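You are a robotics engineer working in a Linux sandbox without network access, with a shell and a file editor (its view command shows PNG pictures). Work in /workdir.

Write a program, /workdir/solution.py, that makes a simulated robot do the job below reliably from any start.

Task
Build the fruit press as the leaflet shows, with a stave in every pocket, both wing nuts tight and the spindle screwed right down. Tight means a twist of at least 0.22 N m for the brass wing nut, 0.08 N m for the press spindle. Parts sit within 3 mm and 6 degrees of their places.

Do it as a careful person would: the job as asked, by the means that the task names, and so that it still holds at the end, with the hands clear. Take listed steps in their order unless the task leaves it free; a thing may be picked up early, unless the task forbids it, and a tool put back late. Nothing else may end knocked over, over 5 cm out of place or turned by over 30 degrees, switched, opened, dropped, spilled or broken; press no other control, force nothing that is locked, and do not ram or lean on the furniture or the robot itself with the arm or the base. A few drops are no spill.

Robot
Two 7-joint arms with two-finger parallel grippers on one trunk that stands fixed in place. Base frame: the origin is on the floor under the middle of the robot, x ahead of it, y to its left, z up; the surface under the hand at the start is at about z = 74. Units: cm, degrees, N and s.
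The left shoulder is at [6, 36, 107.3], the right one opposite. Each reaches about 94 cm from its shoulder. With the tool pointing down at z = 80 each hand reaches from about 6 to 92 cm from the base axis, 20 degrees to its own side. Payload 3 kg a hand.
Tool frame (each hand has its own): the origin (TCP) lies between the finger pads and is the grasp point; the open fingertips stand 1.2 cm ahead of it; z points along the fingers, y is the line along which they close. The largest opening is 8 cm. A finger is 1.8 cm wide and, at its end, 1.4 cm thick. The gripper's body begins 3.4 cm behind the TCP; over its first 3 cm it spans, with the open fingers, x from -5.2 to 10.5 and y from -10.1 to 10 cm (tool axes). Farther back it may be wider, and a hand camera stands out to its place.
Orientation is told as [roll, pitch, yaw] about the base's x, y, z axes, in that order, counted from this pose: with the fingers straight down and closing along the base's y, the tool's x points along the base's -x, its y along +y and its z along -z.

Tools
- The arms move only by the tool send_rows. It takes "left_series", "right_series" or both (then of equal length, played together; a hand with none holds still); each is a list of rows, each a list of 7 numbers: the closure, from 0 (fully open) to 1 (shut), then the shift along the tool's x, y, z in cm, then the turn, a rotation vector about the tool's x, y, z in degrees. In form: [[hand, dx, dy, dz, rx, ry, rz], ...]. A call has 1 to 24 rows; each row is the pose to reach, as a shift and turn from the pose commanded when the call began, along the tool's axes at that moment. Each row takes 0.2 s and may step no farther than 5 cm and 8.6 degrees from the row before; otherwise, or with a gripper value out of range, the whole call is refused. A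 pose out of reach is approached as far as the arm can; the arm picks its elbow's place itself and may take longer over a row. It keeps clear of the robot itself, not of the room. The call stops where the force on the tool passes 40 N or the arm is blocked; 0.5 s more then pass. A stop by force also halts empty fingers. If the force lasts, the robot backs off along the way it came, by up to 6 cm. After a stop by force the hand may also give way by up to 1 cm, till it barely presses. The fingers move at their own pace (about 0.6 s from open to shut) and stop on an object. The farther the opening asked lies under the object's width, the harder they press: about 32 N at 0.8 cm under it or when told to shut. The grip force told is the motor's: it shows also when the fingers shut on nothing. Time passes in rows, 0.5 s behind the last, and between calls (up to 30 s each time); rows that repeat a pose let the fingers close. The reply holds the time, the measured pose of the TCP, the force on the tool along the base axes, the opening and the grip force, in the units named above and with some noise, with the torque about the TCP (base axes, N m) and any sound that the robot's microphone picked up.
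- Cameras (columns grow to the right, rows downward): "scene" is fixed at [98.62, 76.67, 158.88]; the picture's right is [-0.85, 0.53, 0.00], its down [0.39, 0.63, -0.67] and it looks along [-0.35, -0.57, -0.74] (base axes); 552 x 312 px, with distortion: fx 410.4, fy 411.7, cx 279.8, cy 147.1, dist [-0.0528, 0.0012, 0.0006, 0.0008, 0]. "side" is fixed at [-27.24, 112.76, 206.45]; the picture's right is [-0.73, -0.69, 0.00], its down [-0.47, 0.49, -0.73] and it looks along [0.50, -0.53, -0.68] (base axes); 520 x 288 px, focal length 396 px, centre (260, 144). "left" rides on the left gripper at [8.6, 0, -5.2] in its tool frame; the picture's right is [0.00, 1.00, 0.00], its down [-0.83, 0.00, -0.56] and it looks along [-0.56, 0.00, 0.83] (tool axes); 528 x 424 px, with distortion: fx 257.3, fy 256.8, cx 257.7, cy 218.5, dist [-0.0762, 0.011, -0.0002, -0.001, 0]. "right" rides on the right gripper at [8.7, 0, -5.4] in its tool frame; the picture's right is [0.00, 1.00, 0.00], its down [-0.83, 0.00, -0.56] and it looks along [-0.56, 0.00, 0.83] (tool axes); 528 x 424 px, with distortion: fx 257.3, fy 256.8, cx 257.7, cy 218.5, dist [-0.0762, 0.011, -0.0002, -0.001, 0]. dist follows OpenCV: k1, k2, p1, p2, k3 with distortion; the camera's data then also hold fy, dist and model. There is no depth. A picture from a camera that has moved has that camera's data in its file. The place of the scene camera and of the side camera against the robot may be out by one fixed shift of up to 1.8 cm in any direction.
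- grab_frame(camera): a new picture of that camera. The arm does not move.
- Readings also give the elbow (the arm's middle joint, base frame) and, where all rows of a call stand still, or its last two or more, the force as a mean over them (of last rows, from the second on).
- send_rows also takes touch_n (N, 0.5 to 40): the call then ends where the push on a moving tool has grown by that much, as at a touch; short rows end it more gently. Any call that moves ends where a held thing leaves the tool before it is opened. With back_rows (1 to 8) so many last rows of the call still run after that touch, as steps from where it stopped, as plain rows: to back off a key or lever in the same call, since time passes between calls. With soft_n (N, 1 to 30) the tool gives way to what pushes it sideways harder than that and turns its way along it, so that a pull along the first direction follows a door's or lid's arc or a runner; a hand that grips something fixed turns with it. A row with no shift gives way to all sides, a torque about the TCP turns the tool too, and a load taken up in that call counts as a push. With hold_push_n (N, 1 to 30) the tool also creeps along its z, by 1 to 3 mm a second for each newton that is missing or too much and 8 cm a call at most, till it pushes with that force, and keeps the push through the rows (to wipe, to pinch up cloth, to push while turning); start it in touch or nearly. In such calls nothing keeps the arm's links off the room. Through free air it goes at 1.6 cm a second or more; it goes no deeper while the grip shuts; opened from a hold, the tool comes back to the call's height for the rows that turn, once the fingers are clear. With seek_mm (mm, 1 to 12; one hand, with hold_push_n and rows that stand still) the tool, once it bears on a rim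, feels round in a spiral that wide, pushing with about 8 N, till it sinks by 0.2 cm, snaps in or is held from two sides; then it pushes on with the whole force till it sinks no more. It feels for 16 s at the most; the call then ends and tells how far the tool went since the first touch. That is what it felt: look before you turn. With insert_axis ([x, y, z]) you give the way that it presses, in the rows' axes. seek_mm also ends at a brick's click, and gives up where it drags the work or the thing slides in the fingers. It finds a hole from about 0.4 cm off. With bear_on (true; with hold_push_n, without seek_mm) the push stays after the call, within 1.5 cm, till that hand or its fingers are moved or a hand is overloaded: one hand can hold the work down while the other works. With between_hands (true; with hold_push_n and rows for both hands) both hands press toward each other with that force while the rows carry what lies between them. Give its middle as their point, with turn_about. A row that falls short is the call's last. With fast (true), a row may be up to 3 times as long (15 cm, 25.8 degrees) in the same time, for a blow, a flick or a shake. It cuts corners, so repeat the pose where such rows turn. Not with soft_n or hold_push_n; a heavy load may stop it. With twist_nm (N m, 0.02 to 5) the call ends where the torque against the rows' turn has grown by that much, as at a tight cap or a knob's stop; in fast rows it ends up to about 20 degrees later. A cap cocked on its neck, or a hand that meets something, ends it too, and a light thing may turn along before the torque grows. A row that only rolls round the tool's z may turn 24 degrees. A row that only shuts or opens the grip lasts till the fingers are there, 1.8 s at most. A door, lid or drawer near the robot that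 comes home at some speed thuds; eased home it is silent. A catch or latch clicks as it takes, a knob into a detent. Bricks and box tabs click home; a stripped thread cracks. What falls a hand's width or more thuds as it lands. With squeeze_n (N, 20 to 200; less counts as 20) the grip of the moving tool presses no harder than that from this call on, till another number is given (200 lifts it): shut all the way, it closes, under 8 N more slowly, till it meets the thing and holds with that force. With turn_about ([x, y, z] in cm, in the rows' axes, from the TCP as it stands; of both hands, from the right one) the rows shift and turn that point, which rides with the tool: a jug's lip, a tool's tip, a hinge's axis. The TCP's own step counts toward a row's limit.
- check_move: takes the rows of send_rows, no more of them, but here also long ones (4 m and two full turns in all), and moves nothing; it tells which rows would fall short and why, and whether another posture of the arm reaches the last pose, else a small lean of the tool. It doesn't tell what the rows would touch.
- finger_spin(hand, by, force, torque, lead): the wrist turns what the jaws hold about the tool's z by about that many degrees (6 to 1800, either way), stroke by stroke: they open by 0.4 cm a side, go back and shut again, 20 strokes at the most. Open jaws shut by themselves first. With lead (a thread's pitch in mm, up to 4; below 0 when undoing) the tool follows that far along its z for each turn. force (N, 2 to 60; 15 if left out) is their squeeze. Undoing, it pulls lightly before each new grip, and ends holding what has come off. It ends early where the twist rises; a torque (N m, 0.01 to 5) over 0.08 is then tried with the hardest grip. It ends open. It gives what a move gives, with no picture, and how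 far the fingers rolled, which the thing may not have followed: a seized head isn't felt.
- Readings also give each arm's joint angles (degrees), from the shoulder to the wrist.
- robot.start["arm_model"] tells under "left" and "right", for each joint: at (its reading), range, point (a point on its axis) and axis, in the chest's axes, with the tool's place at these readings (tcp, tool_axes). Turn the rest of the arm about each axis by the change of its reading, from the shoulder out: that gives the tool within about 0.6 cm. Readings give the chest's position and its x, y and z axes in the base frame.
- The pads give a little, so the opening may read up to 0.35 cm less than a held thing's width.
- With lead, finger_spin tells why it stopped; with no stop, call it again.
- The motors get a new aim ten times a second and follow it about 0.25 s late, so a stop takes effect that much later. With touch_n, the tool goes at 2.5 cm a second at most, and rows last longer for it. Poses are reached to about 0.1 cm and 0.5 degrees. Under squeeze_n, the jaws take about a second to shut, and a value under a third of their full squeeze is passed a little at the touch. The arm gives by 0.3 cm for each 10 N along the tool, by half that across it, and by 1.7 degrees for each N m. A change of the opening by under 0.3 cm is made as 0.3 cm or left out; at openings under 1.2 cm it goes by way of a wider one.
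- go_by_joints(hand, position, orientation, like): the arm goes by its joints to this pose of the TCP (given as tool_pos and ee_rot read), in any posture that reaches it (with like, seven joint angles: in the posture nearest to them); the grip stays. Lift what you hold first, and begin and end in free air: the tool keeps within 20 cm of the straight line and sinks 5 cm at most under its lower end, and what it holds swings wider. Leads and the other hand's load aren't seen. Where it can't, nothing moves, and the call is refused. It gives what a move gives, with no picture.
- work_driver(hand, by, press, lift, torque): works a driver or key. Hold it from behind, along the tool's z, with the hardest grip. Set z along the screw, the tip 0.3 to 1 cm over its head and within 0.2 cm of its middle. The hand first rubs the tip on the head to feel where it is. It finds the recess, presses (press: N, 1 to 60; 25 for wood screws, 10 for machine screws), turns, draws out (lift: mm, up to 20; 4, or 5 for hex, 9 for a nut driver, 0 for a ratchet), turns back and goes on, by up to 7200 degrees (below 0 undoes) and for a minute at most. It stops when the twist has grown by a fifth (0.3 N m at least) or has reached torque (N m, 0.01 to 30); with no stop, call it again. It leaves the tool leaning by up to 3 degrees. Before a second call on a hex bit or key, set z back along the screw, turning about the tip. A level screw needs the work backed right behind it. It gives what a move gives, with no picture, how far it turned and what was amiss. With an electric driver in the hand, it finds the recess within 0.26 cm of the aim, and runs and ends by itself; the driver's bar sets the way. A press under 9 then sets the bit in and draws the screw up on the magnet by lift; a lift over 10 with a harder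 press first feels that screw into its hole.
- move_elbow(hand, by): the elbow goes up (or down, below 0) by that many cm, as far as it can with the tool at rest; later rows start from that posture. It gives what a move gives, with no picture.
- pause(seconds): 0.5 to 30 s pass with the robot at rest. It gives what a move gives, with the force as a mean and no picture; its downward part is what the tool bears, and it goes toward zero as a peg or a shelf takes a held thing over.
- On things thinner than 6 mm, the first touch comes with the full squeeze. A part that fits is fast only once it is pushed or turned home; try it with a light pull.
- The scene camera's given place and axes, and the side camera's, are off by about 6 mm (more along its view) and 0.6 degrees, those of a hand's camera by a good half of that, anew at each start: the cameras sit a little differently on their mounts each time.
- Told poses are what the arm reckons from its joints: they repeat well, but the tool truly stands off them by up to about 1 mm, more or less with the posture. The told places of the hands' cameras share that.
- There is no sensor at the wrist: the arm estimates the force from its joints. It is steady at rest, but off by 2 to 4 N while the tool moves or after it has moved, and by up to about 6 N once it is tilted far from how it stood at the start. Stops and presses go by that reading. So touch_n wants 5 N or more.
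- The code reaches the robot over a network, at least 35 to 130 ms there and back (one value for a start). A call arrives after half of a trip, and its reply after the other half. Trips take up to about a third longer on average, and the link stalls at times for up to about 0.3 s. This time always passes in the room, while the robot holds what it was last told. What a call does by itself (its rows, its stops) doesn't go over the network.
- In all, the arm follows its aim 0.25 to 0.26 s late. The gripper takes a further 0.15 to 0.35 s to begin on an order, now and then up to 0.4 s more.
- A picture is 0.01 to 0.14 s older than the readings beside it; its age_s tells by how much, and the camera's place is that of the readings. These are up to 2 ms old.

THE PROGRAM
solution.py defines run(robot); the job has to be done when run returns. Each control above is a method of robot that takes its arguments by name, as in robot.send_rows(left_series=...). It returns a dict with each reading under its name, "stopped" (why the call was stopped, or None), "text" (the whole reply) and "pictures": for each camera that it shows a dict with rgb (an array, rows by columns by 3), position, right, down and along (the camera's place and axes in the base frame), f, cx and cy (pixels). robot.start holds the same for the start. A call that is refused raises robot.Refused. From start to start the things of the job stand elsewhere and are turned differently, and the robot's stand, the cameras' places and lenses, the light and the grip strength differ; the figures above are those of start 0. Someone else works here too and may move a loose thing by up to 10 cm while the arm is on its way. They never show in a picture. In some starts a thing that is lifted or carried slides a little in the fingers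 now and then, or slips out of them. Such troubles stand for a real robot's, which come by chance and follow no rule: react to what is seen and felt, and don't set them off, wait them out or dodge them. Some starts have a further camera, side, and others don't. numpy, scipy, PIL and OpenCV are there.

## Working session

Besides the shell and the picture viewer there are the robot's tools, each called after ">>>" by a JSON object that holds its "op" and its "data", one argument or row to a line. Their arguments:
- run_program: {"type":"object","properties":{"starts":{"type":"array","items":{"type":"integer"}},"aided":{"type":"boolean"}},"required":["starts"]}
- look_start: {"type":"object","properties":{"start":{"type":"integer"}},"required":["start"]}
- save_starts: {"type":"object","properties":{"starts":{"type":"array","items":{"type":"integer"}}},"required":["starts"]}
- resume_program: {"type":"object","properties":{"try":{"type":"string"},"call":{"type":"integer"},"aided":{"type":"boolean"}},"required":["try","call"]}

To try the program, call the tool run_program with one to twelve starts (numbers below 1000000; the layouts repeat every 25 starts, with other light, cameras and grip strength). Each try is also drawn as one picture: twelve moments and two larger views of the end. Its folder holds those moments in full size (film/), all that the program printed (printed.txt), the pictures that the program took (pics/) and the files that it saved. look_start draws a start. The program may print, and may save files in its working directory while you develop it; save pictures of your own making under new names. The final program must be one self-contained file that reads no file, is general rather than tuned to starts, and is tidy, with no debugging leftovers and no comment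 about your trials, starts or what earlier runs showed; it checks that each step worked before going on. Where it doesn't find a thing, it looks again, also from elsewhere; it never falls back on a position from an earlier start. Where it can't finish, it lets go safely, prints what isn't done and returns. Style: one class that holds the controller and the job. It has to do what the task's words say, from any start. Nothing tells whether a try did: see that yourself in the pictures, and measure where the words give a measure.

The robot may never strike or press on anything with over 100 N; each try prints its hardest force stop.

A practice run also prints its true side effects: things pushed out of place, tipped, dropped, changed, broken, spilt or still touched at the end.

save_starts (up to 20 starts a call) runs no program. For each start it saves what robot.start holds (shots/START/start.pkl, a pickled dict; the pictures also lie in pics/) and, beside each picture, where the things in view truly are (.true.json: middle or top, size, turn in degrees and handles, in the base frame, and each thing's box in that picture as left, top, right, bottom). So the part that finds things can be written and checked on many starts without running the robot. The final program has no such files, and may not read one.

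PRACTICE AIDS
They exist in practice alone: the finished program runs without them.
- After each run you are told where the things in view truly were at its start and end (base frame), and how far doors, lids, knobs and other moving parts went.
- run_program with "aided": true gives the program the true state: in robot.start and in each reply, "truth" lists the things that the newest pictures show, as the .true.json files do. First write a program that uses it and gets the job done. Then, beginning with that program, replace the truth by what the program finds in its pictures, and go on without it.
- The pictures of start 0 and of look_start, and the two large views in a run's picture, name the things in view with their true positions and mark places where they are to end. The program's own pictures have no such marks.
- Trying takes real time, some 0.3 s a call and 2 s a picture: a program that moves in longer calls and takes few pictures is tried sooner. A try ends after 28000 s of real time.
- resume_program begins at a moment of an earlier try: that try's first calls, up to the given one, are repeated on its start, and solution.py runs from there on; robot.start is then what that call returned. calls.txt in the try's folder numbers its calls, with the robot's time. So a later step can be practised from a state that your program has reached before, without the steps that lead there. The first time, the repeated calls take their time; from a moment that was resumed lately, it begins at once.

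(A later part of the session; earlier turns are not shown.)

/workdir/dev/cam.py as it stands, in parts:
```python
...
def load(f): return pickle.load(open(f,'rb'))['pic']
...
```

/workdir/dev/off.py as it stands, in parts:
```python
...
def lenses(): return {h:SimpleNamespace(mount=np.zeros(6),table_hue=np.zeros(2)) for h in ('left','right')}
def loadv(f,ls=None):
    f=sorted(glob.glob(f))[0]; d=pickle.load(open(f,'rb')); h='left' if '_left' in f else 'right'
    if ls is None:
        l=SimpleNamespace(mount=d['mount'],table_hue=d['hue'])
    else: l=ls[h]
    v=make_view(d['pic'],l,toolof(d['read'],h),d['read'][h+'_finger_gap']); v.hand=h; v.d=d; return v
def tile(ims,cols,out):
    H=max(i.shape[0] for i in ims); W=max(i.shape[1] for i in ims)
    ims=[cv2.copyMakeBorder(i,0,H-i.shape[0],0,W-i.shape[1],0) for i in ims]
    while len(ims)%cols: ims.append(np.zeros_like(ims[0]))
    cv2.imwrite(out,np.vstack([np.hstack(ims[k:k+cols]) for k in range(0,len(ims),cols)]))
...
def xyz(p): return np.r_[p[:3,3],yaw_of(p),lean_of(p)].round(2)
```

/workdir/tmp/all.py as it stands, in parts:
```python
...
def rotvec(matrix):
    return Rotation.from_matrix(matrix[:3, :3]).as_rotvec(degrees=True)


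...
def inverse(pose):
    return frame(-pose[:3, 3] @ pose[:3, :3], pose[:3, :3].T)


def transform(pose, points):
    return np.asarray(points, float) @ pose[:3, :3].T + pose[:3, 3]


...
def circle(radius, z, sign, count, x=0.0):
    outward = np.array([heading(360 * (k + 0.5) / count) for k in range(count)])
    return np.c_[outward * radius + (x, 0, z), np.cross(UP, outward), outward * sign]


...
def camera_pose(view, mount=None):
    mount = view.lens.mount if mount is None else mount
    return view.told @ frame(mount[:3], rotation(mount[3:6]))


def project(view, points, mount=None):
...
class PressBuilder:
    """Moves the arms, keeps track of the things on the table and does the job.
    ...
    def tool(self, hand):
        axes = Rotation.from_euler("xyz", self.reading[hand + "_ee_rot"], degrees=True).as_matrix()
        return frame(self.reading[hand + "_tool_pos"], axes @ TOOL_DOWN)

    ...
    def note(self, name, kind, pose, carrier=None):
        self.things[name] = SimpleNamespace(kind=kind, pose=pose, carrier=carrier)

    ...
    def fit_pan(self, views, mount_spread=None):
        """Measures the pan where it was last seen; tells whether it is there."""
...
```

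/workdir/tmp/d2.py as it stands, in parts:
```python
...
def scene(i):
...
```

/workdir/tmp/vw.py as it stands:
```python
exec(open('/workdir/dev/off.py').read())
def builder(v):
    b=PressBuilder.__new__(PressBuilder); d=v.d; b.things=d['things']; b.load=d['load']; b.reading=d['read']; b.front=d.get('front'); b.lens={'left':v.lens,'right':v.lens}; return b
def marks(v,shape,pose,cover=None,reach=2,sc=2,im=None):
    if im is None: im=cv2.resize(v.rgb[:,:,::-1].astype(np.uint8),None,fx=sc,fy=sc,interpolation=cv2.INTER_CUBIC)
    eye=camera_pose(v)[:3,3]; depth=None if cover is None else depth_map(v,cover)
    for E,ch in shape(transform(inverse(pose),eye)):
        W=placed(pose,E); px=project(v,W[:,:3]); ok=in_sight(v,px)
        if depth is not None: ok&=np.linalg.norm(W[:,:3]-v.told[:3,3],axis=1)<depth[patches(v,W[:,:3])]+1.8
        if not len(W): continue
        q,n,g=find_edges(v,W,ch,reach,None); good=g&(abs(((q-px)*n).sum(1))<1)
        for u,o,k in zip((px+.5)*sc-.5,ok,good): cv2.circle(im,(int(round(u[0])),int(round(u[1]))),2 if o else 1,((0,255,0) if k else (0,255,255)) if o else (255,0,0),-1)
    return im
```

View /workdir/tmp/a.png

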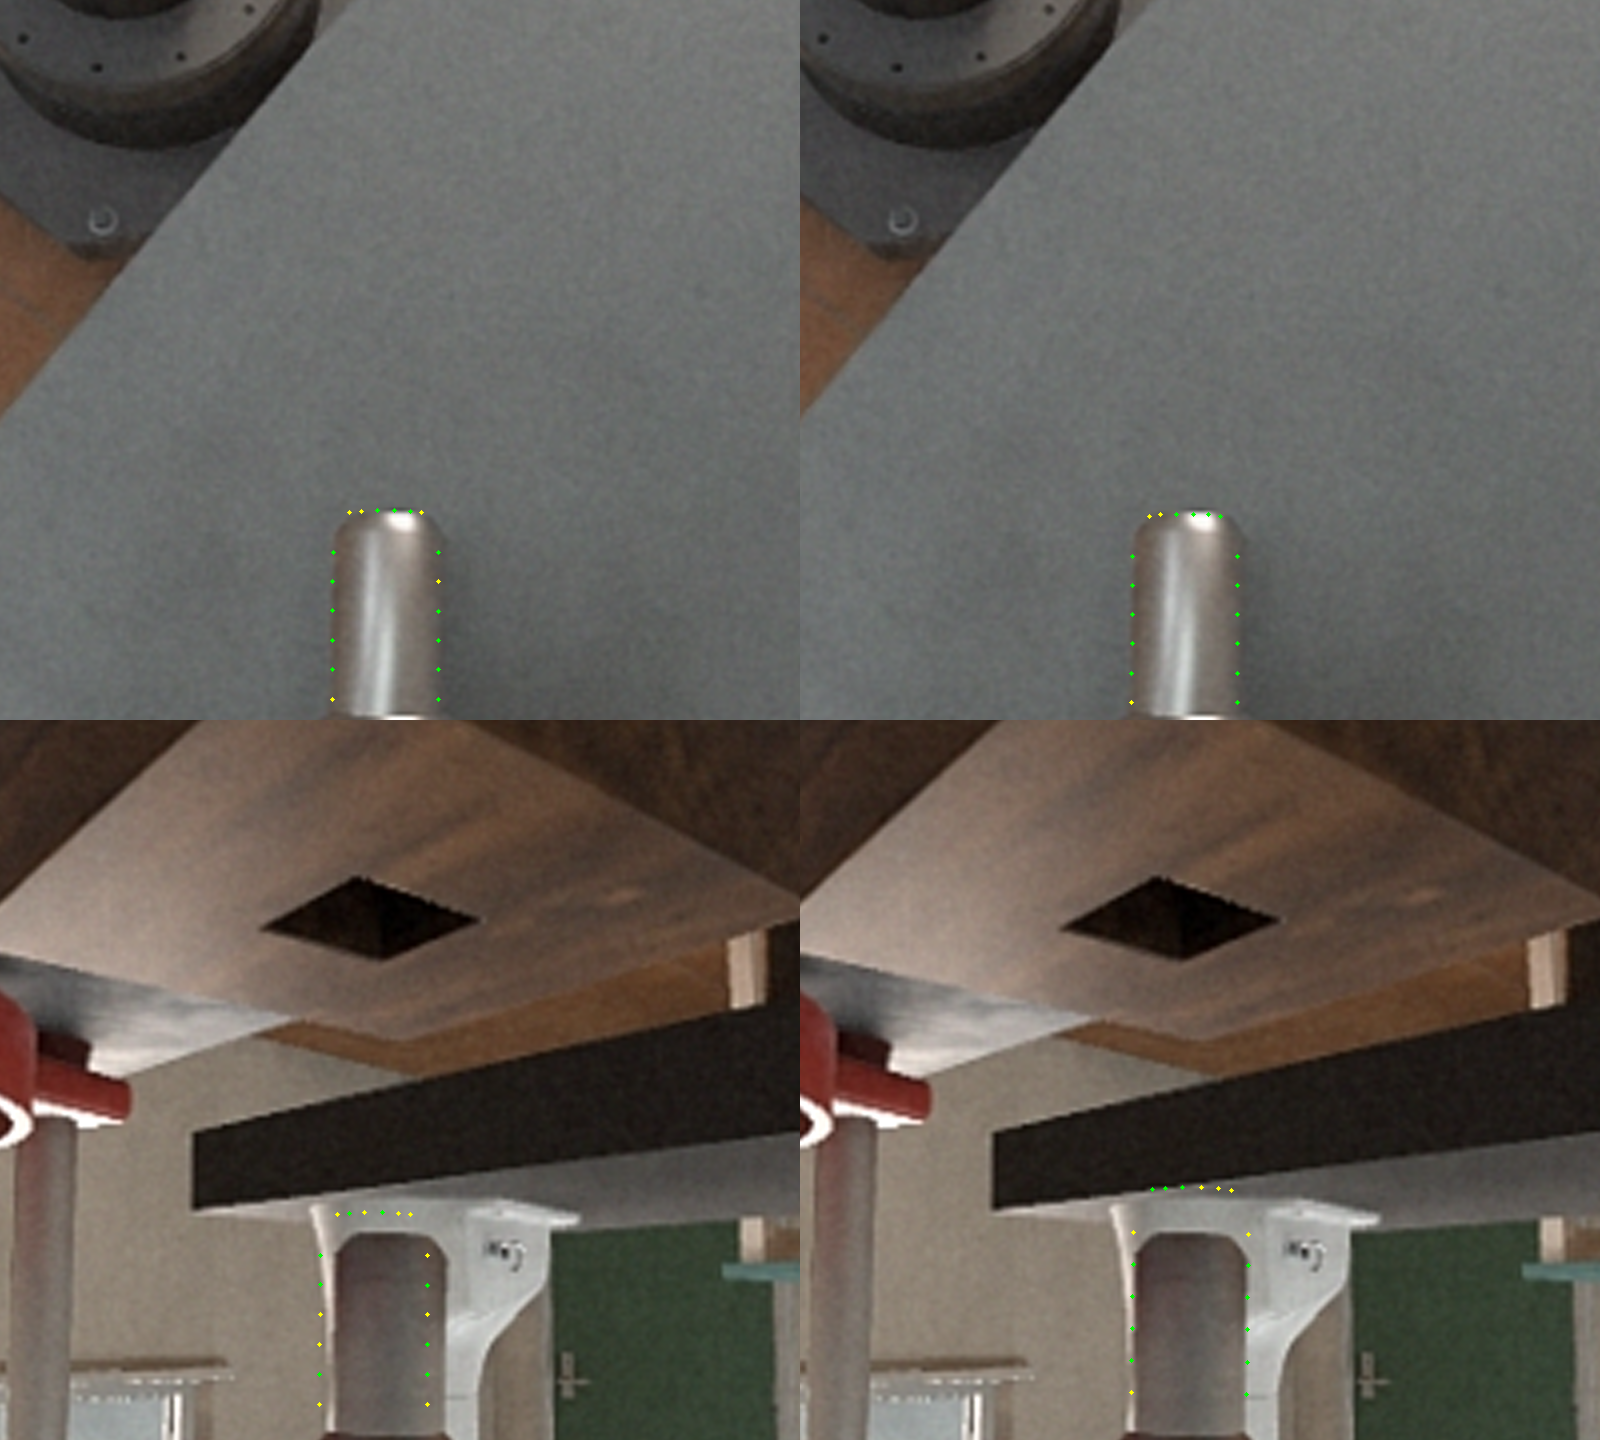

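```bash
cd /workdir; cat > tmp/a6.py <<'E'
exec(open('tmp/vw.py').read())
for f in sorted(glob.glob('runs/028_start0/v*'))+sorted(glob.glob('runs/010_start0/v*'))[:20:2]:
    v=loadv(f); m=inverse(v.tool)@v.told
    print(f[-22:],m[:3,3],rotvec(m),v.d['read'][v.hand+'_ee_rot'],v.d['pic'].get('age_s'))
print(v.d['pic'].keys(), v.d['pic']['right'],v.d['pic']['position'])
E
python3 tmp/a6.py
```

```text
_start0/v001_right.pkl [ 8.665  0.04  -5.445] [-26.766 -26.807  87.127] [0.1, 0.1, 81.7] 0.028
_start0/v002_right.pkl [ 8.746 -0.079 -5.417] [-26.876 -26.803  87.131] [0.0, 39.8, -53.0] 0.053
_start0/v003_right.pkl [ 8.758 -0.07  -5.429] [-26.825 -26.835  87.116] [-0.1, 40.2, -52.2] 0.026
_start0/v004_right.pkl [ 8.531  0.047 -5.421] [-26.763 -26.803  87.102] [0.0, -49.7, 134.9] 0.031
_start0/v001_right.pkl [ 8.769  0.001 -5.451] [-26.801 -26.909  87.136] [-0.2, 14.0, 0.0] 0.043
0_start0/v003_left.pkl [ 8.561 -0.003 -5.152] [-26.761 -26.848  87.103] [0.3, 14.0, 0.0] 0.049
0_start0/v005_left.pkl [ 8.552  0.008 -5.13 ] [-26.764 -26.916  87.095] [0.3, 0.0, -36.9] 0.048
_start0/v007_right.pkl [ 8.711  0.052 -5.46 ] [-26.7   -26.854  87.136] [-0.2, 0.0, 40.3] 0.04
_start0/v009_right.pkl [ 8.633  0.074 -5.45 ] [-26.776 -26.673  87.207] [-0.1, 11.8, 125.1] 0.037
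_start0/v011_right.pkl [ 8.668 -0.044 -5.514] [-26.882 -26.734  87.133] [0.0, 25.1, -149.8] 0.025
0_start0/v013_left.pkl [ 8.563 -0.003 -5.105] [-26.809 -26.957  87.129] [0.0, 0.1, -28.2] 0.044
0_start0/v015_left.pkl [ 8.541 -0.016 -5.124] [-26.862 -26.823  87.116] [0.0, 12.1, -113.1] 0.031
0_start0/v017_left.pkl [ 8.542  0.026 -5.14 ] [-26.784 -26.669  87.149] [0.2, 24.5, 161.9] 0.028
0_start0/v019_left.pkl [ 8.485 -0.023 -5.133] [-26.884 -26.829  87.132] [0.0, 29.9, -47.3] 0.042
dict_keys(['position', 'right', 'down', 'along', 'f', 'cx', 'cy', 'fy', 'dist', 'model', 'age_s', 'rgb']) [0.736 0.677 0.   ] [54.66 11.6  92.79]
```

```bash
cd /workdir; cat > tmp/a6.py <<'E'
exec(open('tmp/vw.py').read())
from scipy.optimize import least_squares
for h in ('right','left'):
    vs=[loadv(f) for r in ('028','010','012','017','021','023','025') for f in sorted(glob.glob(f'runs/{r}_start0/v*{h}*'))]
    print(h,len(vs))
    A=np.vstack([np.c_[v.tool[:3,:3],np.eye(3)] for v in vs]); y=np.concatenate([v.told[:3,3]-v.tool[:3,3] for v in vs])
    x=np.linalg.lstsq(A,y,rcond=None)[0]; r=(y-A@x).reshape(-1,3); print(x,r.std(0))
    for v,e in list(zip(vs,r))[:22]: print(xyz(v.tool),e+x[3:])
E
python3 tmp/a6.py; cat runs/028_start0/pics/*right.json | head -30; ls runs/028_start0/pics
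```

```text
right 49
[ 8.661 -0.001 -5.362 -0.068 -0.007  0.114] [0.013 0.015 0.017]
[53.22 -2.73 82.13 81.7   0.14] [-0.041  0.003  0.083]
[ 50.91 -32.15  82.1  -53.    39.8 ] [-0.08  -0.023  0.096]
[ 50.85 -32.18  78.11 -52.14  40.2 ] [-0.073 -0.018  0.114]
[  55.24  -11.03   86.12 -225.1    49.7 ] [-0.061 -0.006  0.138]
[ 57.09 -20.03 112.87   0.05  14.  ] [-0.083  0.002  0.112]
[ 69.79 -42.   109.66   0.11   8.1 ] [-0.051 -0.015  0.101]
[ 56.86   9.18  93.9  -45.08  12.  ] [-0.073 -0.007  0.085]
[48.29 12.87 92.46 40.3   0.2 ] [-0.073  0.008  0.098]
[59.45 -3.89 95.75 40.3   0.2 ] [-0.083 -0.012  0.108]
[  59.04    6.58   94.02 -234.88   11.8 ] [-0.087 -0.006  0.08 ]
[  62.99    0.41   93.2  -150.2    14.9 ] [-0.076 -0.005  0.091]
[  52.31   15.02   95.92 -149.8    25.1 ] [-0.073  0.008  0.14 ]
[57.69  8.02 97.48 40.42 12.4 ] [-0.069 -0.02   0.103]
[  58.99    1.86   95.71 -259.73   20.1 ] [-0.066 -0.035  0.081]
[ 83.28 -39.13  82.2    3.9    0.1 ] [-0.08   0.     0.123]
[  55.61    0.52   94.88 -197.2     0.14] [-0.056  0.024  0.113]
[ 56.43   6.76 102.3   40.64  12.  ] [-0.092 -0.036  0.125]
[49.3  13.49 93.31 48.68 11.9 ] [-0.094  0.003  0.127]
[  47.73   10.74   94.1  -251.45   30.1 ] [-0.079 -0.007  0.105]
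[ 48.85 -11.29  82.17  29.98  12.1 ] [-0.064 -0.029  0.112]
[  47.07  -10.91   81.99 -240.3    12.2 ] [-0.074 -0.001  0.119]
[ 48.87 -11.27  82.21  30.12  11.9 ] [-0.07   0.008  0.117]
left 35
[ 8.581  0.006 -5.23  -0.002 -0.022 -0.111] [0.014 0.012 0.016]
[ 57.07  19.93 112.78  -0.07  14.  ] [ 0.001 -0.008 -0.08 ]
[ 69.84  41.99 109.64  -0.17   7.9 ] [-0.02  -0.021 -0.119]
[ 68.02  13.52  91.62 -36.9    0.3 ] [ 0.025 -0.015 -0.1  ]
[57.17  6.73 93.97 56.86 11.9 ] [-0.004 -0.013 -0.107]
[ 58.94  18.96  92.49 -28.2    0.1 ] [ 0.011 -0.016 -0.125]
[ 47.56   2.4   95.81 -28.2    0.1 ] [ 0.021 -0.006 -0.135]
[  58.7     9.71   93.93 -113.1    12.1 ] [-0.027 -0.007 -0.112]
[  55.69   -0.58   93.13 -198.2    15.2 ] [ 0.018 -0.036 -0.106]
[  59.31   17.11   95.9  -198.18   24.5 ] [-0.004 -0.02  -0.097]
[  89.15   35.88   82.59 -179.9    30.  ] [ 0.004 -0.023 -0.099]
[ 57.93   8.09  84.11 -47.3   29.9 ] [ 0.002 -0.045 -0.131]
[ 60.79  33.26  89.74 -84.     0.14] [-0.027 -0.014 -0.125]
[ 49.68   8.4   99.56 -92.4    0.32] [ 0.005 -0.036 -0.084]
[ 60.07  38.75  89.68 -86.4    0.32] [-0.006 -0.021 -0.125]
[ 50.52   4.26  99.73 -62.6    0.32] [ 0.008 -0.019 -0.115]
[ 59.58  44.17  89.61 -86.1    0.36] [ 0.011  0.01  -0.085]
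[ 53.69   1.1   99.74 -32.3    0.1 ] [ 0.005 -0.038 -0.12 ]
[ 59.18  49.63  89.79 -86.1    0.  ] [ 0.018 -0.041 -0.08 ]
[57.57 -0.13 99.88 -2.2   0.5 ] [-0.011 -0.034 -0.119]
[ 55.39  33.14  89.75 -86.2    0.22] [-0.007 -0.02  -0.13 ]
[  61.93    0.71   99.59 -152.1     0.2 ] [-0.01  -0.011 -0.1  ]
[ 55.13  38.61  89.72 -86.1    0.2 ] [-0.004 -0.04  -0.11 ]
{"position": [51.94, -11.29, 87.59], "right": [-0.9894, 0.1453, 0.0016], "down": [0.1212, 0.8192, 0.5605], "along": [0.0802, 0.5548, -0.8281], "f": 257.3, "cx": 257.7, "cy": 218.5, "fy": 256.8, "dist": [-0.0762, 0.011, -0.0002, -0.001, 0], "model": "radial", "age_s": 0.028}{"position": [48.89, -29.6, 91.86], "right": [0.7995, 0.6007, 0.0003], "down": [0.598, -0.7957, -0.0966], "along": [-0.0577, 0.0773, -0.9953], "f": 257.3, "cx": 257.7, "cy": 218.5, "fy": 256.8, "dist": [-0.0762, 0.011, -0.0002, -0.001, 0], "model": "radial", "age_s": 0.053}{"position": [48.85, -29.7, 87.91], "right": [0.7899, 0.6132, -0.0018], "down": [0.6098, -0.7858, -0.1037], "along": [-0.0649, 0.0808, -0.9946], "f": 257.3, "cx": 257.7, "cy": 218.5, "fy": 256.8, "dist": [-0.0762, 0.011, -0.0002, -0.001, 0], "model": "radial", "age_s": 0.026}{"position": [62.02, -17.9, 83.12], "right": [-0.7087, -0.7055, 0.0002], "down": [-0.0749, 0.0756, 0.9943], "along": [-0.7014, 0.7047, -0.1064], "f": 257.3, "cx": 257.7, "cy": 218.5, "fy": 256.8, "dist": [-0.0762, 0.011, -0.0002, -0.001, 0], "model": "radial", "age_s": 0.031}081_left.json
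081_left.png
089_right.json
089_right.png
105_right.json
105_right.png
113_right.json
113_right.png
119_right.json
119_right.png
```

```bash
cd /workdir; cat > tmp/a7.py <<'E'
exec(open('tmp/vw.py').read())
st=pickle.load(open('runs/010_start0/state_cal.pkl','rb'))
D={'right':np.array([-0.068,-0.007,0.114]),'left':np.array([-0.002,-0.022,-0.111])}
ims=[]
for h,ns in (('right',range(6,12)),('left',range(12,18))):
  for H in (1,2):
    ls=lenses(); vs=[loadv(f'runs/010_start0/v{n:03d}*',ls) for n in ns]; assert all(v.hand==h for v in vs)
    for v in vs:
        if H==1: v.told[:3,3]-=D[h]
        else: v.tool[:3,3]+=D[h]
    b=PressBuilder.__new__(PressBuilder); b.things={'pan':SimpleNamespace(kind='pan',pose=st['things']['pan'].pose,carrier=None)}; b.load=None
    b.note('beam','beam',None)
    ok=b.fit_pan(vs,(.5,.5,.7,.5,.5,.5)); v=vs[1]; m=inverse(v.tool)@camera_pose(v)
    print(h,H,ok,xyz(b.things['pan'].pose),m[:3,3],ls[h].mount)
    sc=6; im=cv2.resize((255*(v.rgb[:,:,::-1]/255)**.6).astype(np.uint8),None,fx=sc,fy=sc,interpolation=cv2.INTER_CUBIC); g=v.d['read'][h+'_finger_gap']
    for s in (1,-1):
        for x,y,z in ((.875,0,.95),(.875,.76,.95),(.875,0,-.9),(.875,.76,-.9),(-.875,0,-.9)):
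            u=(project(v,transform(v.tool,[(x,s*(4+y),z)]))[0]+.5)*sc; cv2.circle(im,tuple(int(a) for a in u),3,(0,255,0),-1)
    cs=[(project(v,transform(v.tool,[(0,s*4.4,0)]))[0]*sc).astype(int) for s in (-1,1)]
    ims.append(np.hstack([im[c[1]-220:c[1]+220,c[0]-190:c[0]+190] for c in cs]))
tile(ims,2,'tmp/a.png')
E
python3 tmp/a7.py; python3 - <<'E'
import json,glob
for i in range(0,25,3):
    t=json.load(open(glob.glob(f'/workdir/shots/{i}/pics/*scene.true.json')[0])); t=t if isinstance(t,list) else list(t.values())[0]
    print(i,[x.get('foot_top_z') for x in t[:3]])
E
```

```text
right 1 True [ 58.03   8.08  74.   -17.39   0.  ] [ 8.802  0.059 -5.34 ] [ 0.044 -0.126 -0.078 -0.046 -0.057 -0.016]
right 2 True [ 57.98   8.08  74.   -17.43   0.  ] [ 8.778  0.067 -5.231] [ 0.053 -0.166  0.025 -0.035 -0.075  0.015]
left 1 True [ 57.96   8.06  74.   -17.39   0.  ] [ 9.449 -0.092 -5.777] [-0.112 -0.408 -0.958 -0.296 -0.088  0.22 ]
left 2 True [ 57.94   8.04  74.   -17.36   0.  ] [ 9.473 -0.101 -5.884] [-0.121 -0.368 -1.06  -0.305 -0.07   0.191]Traceback (most recent call last):
  File "<stdin>", line 4, in <module>
TypeError: 'float' object is not subscriptable
```

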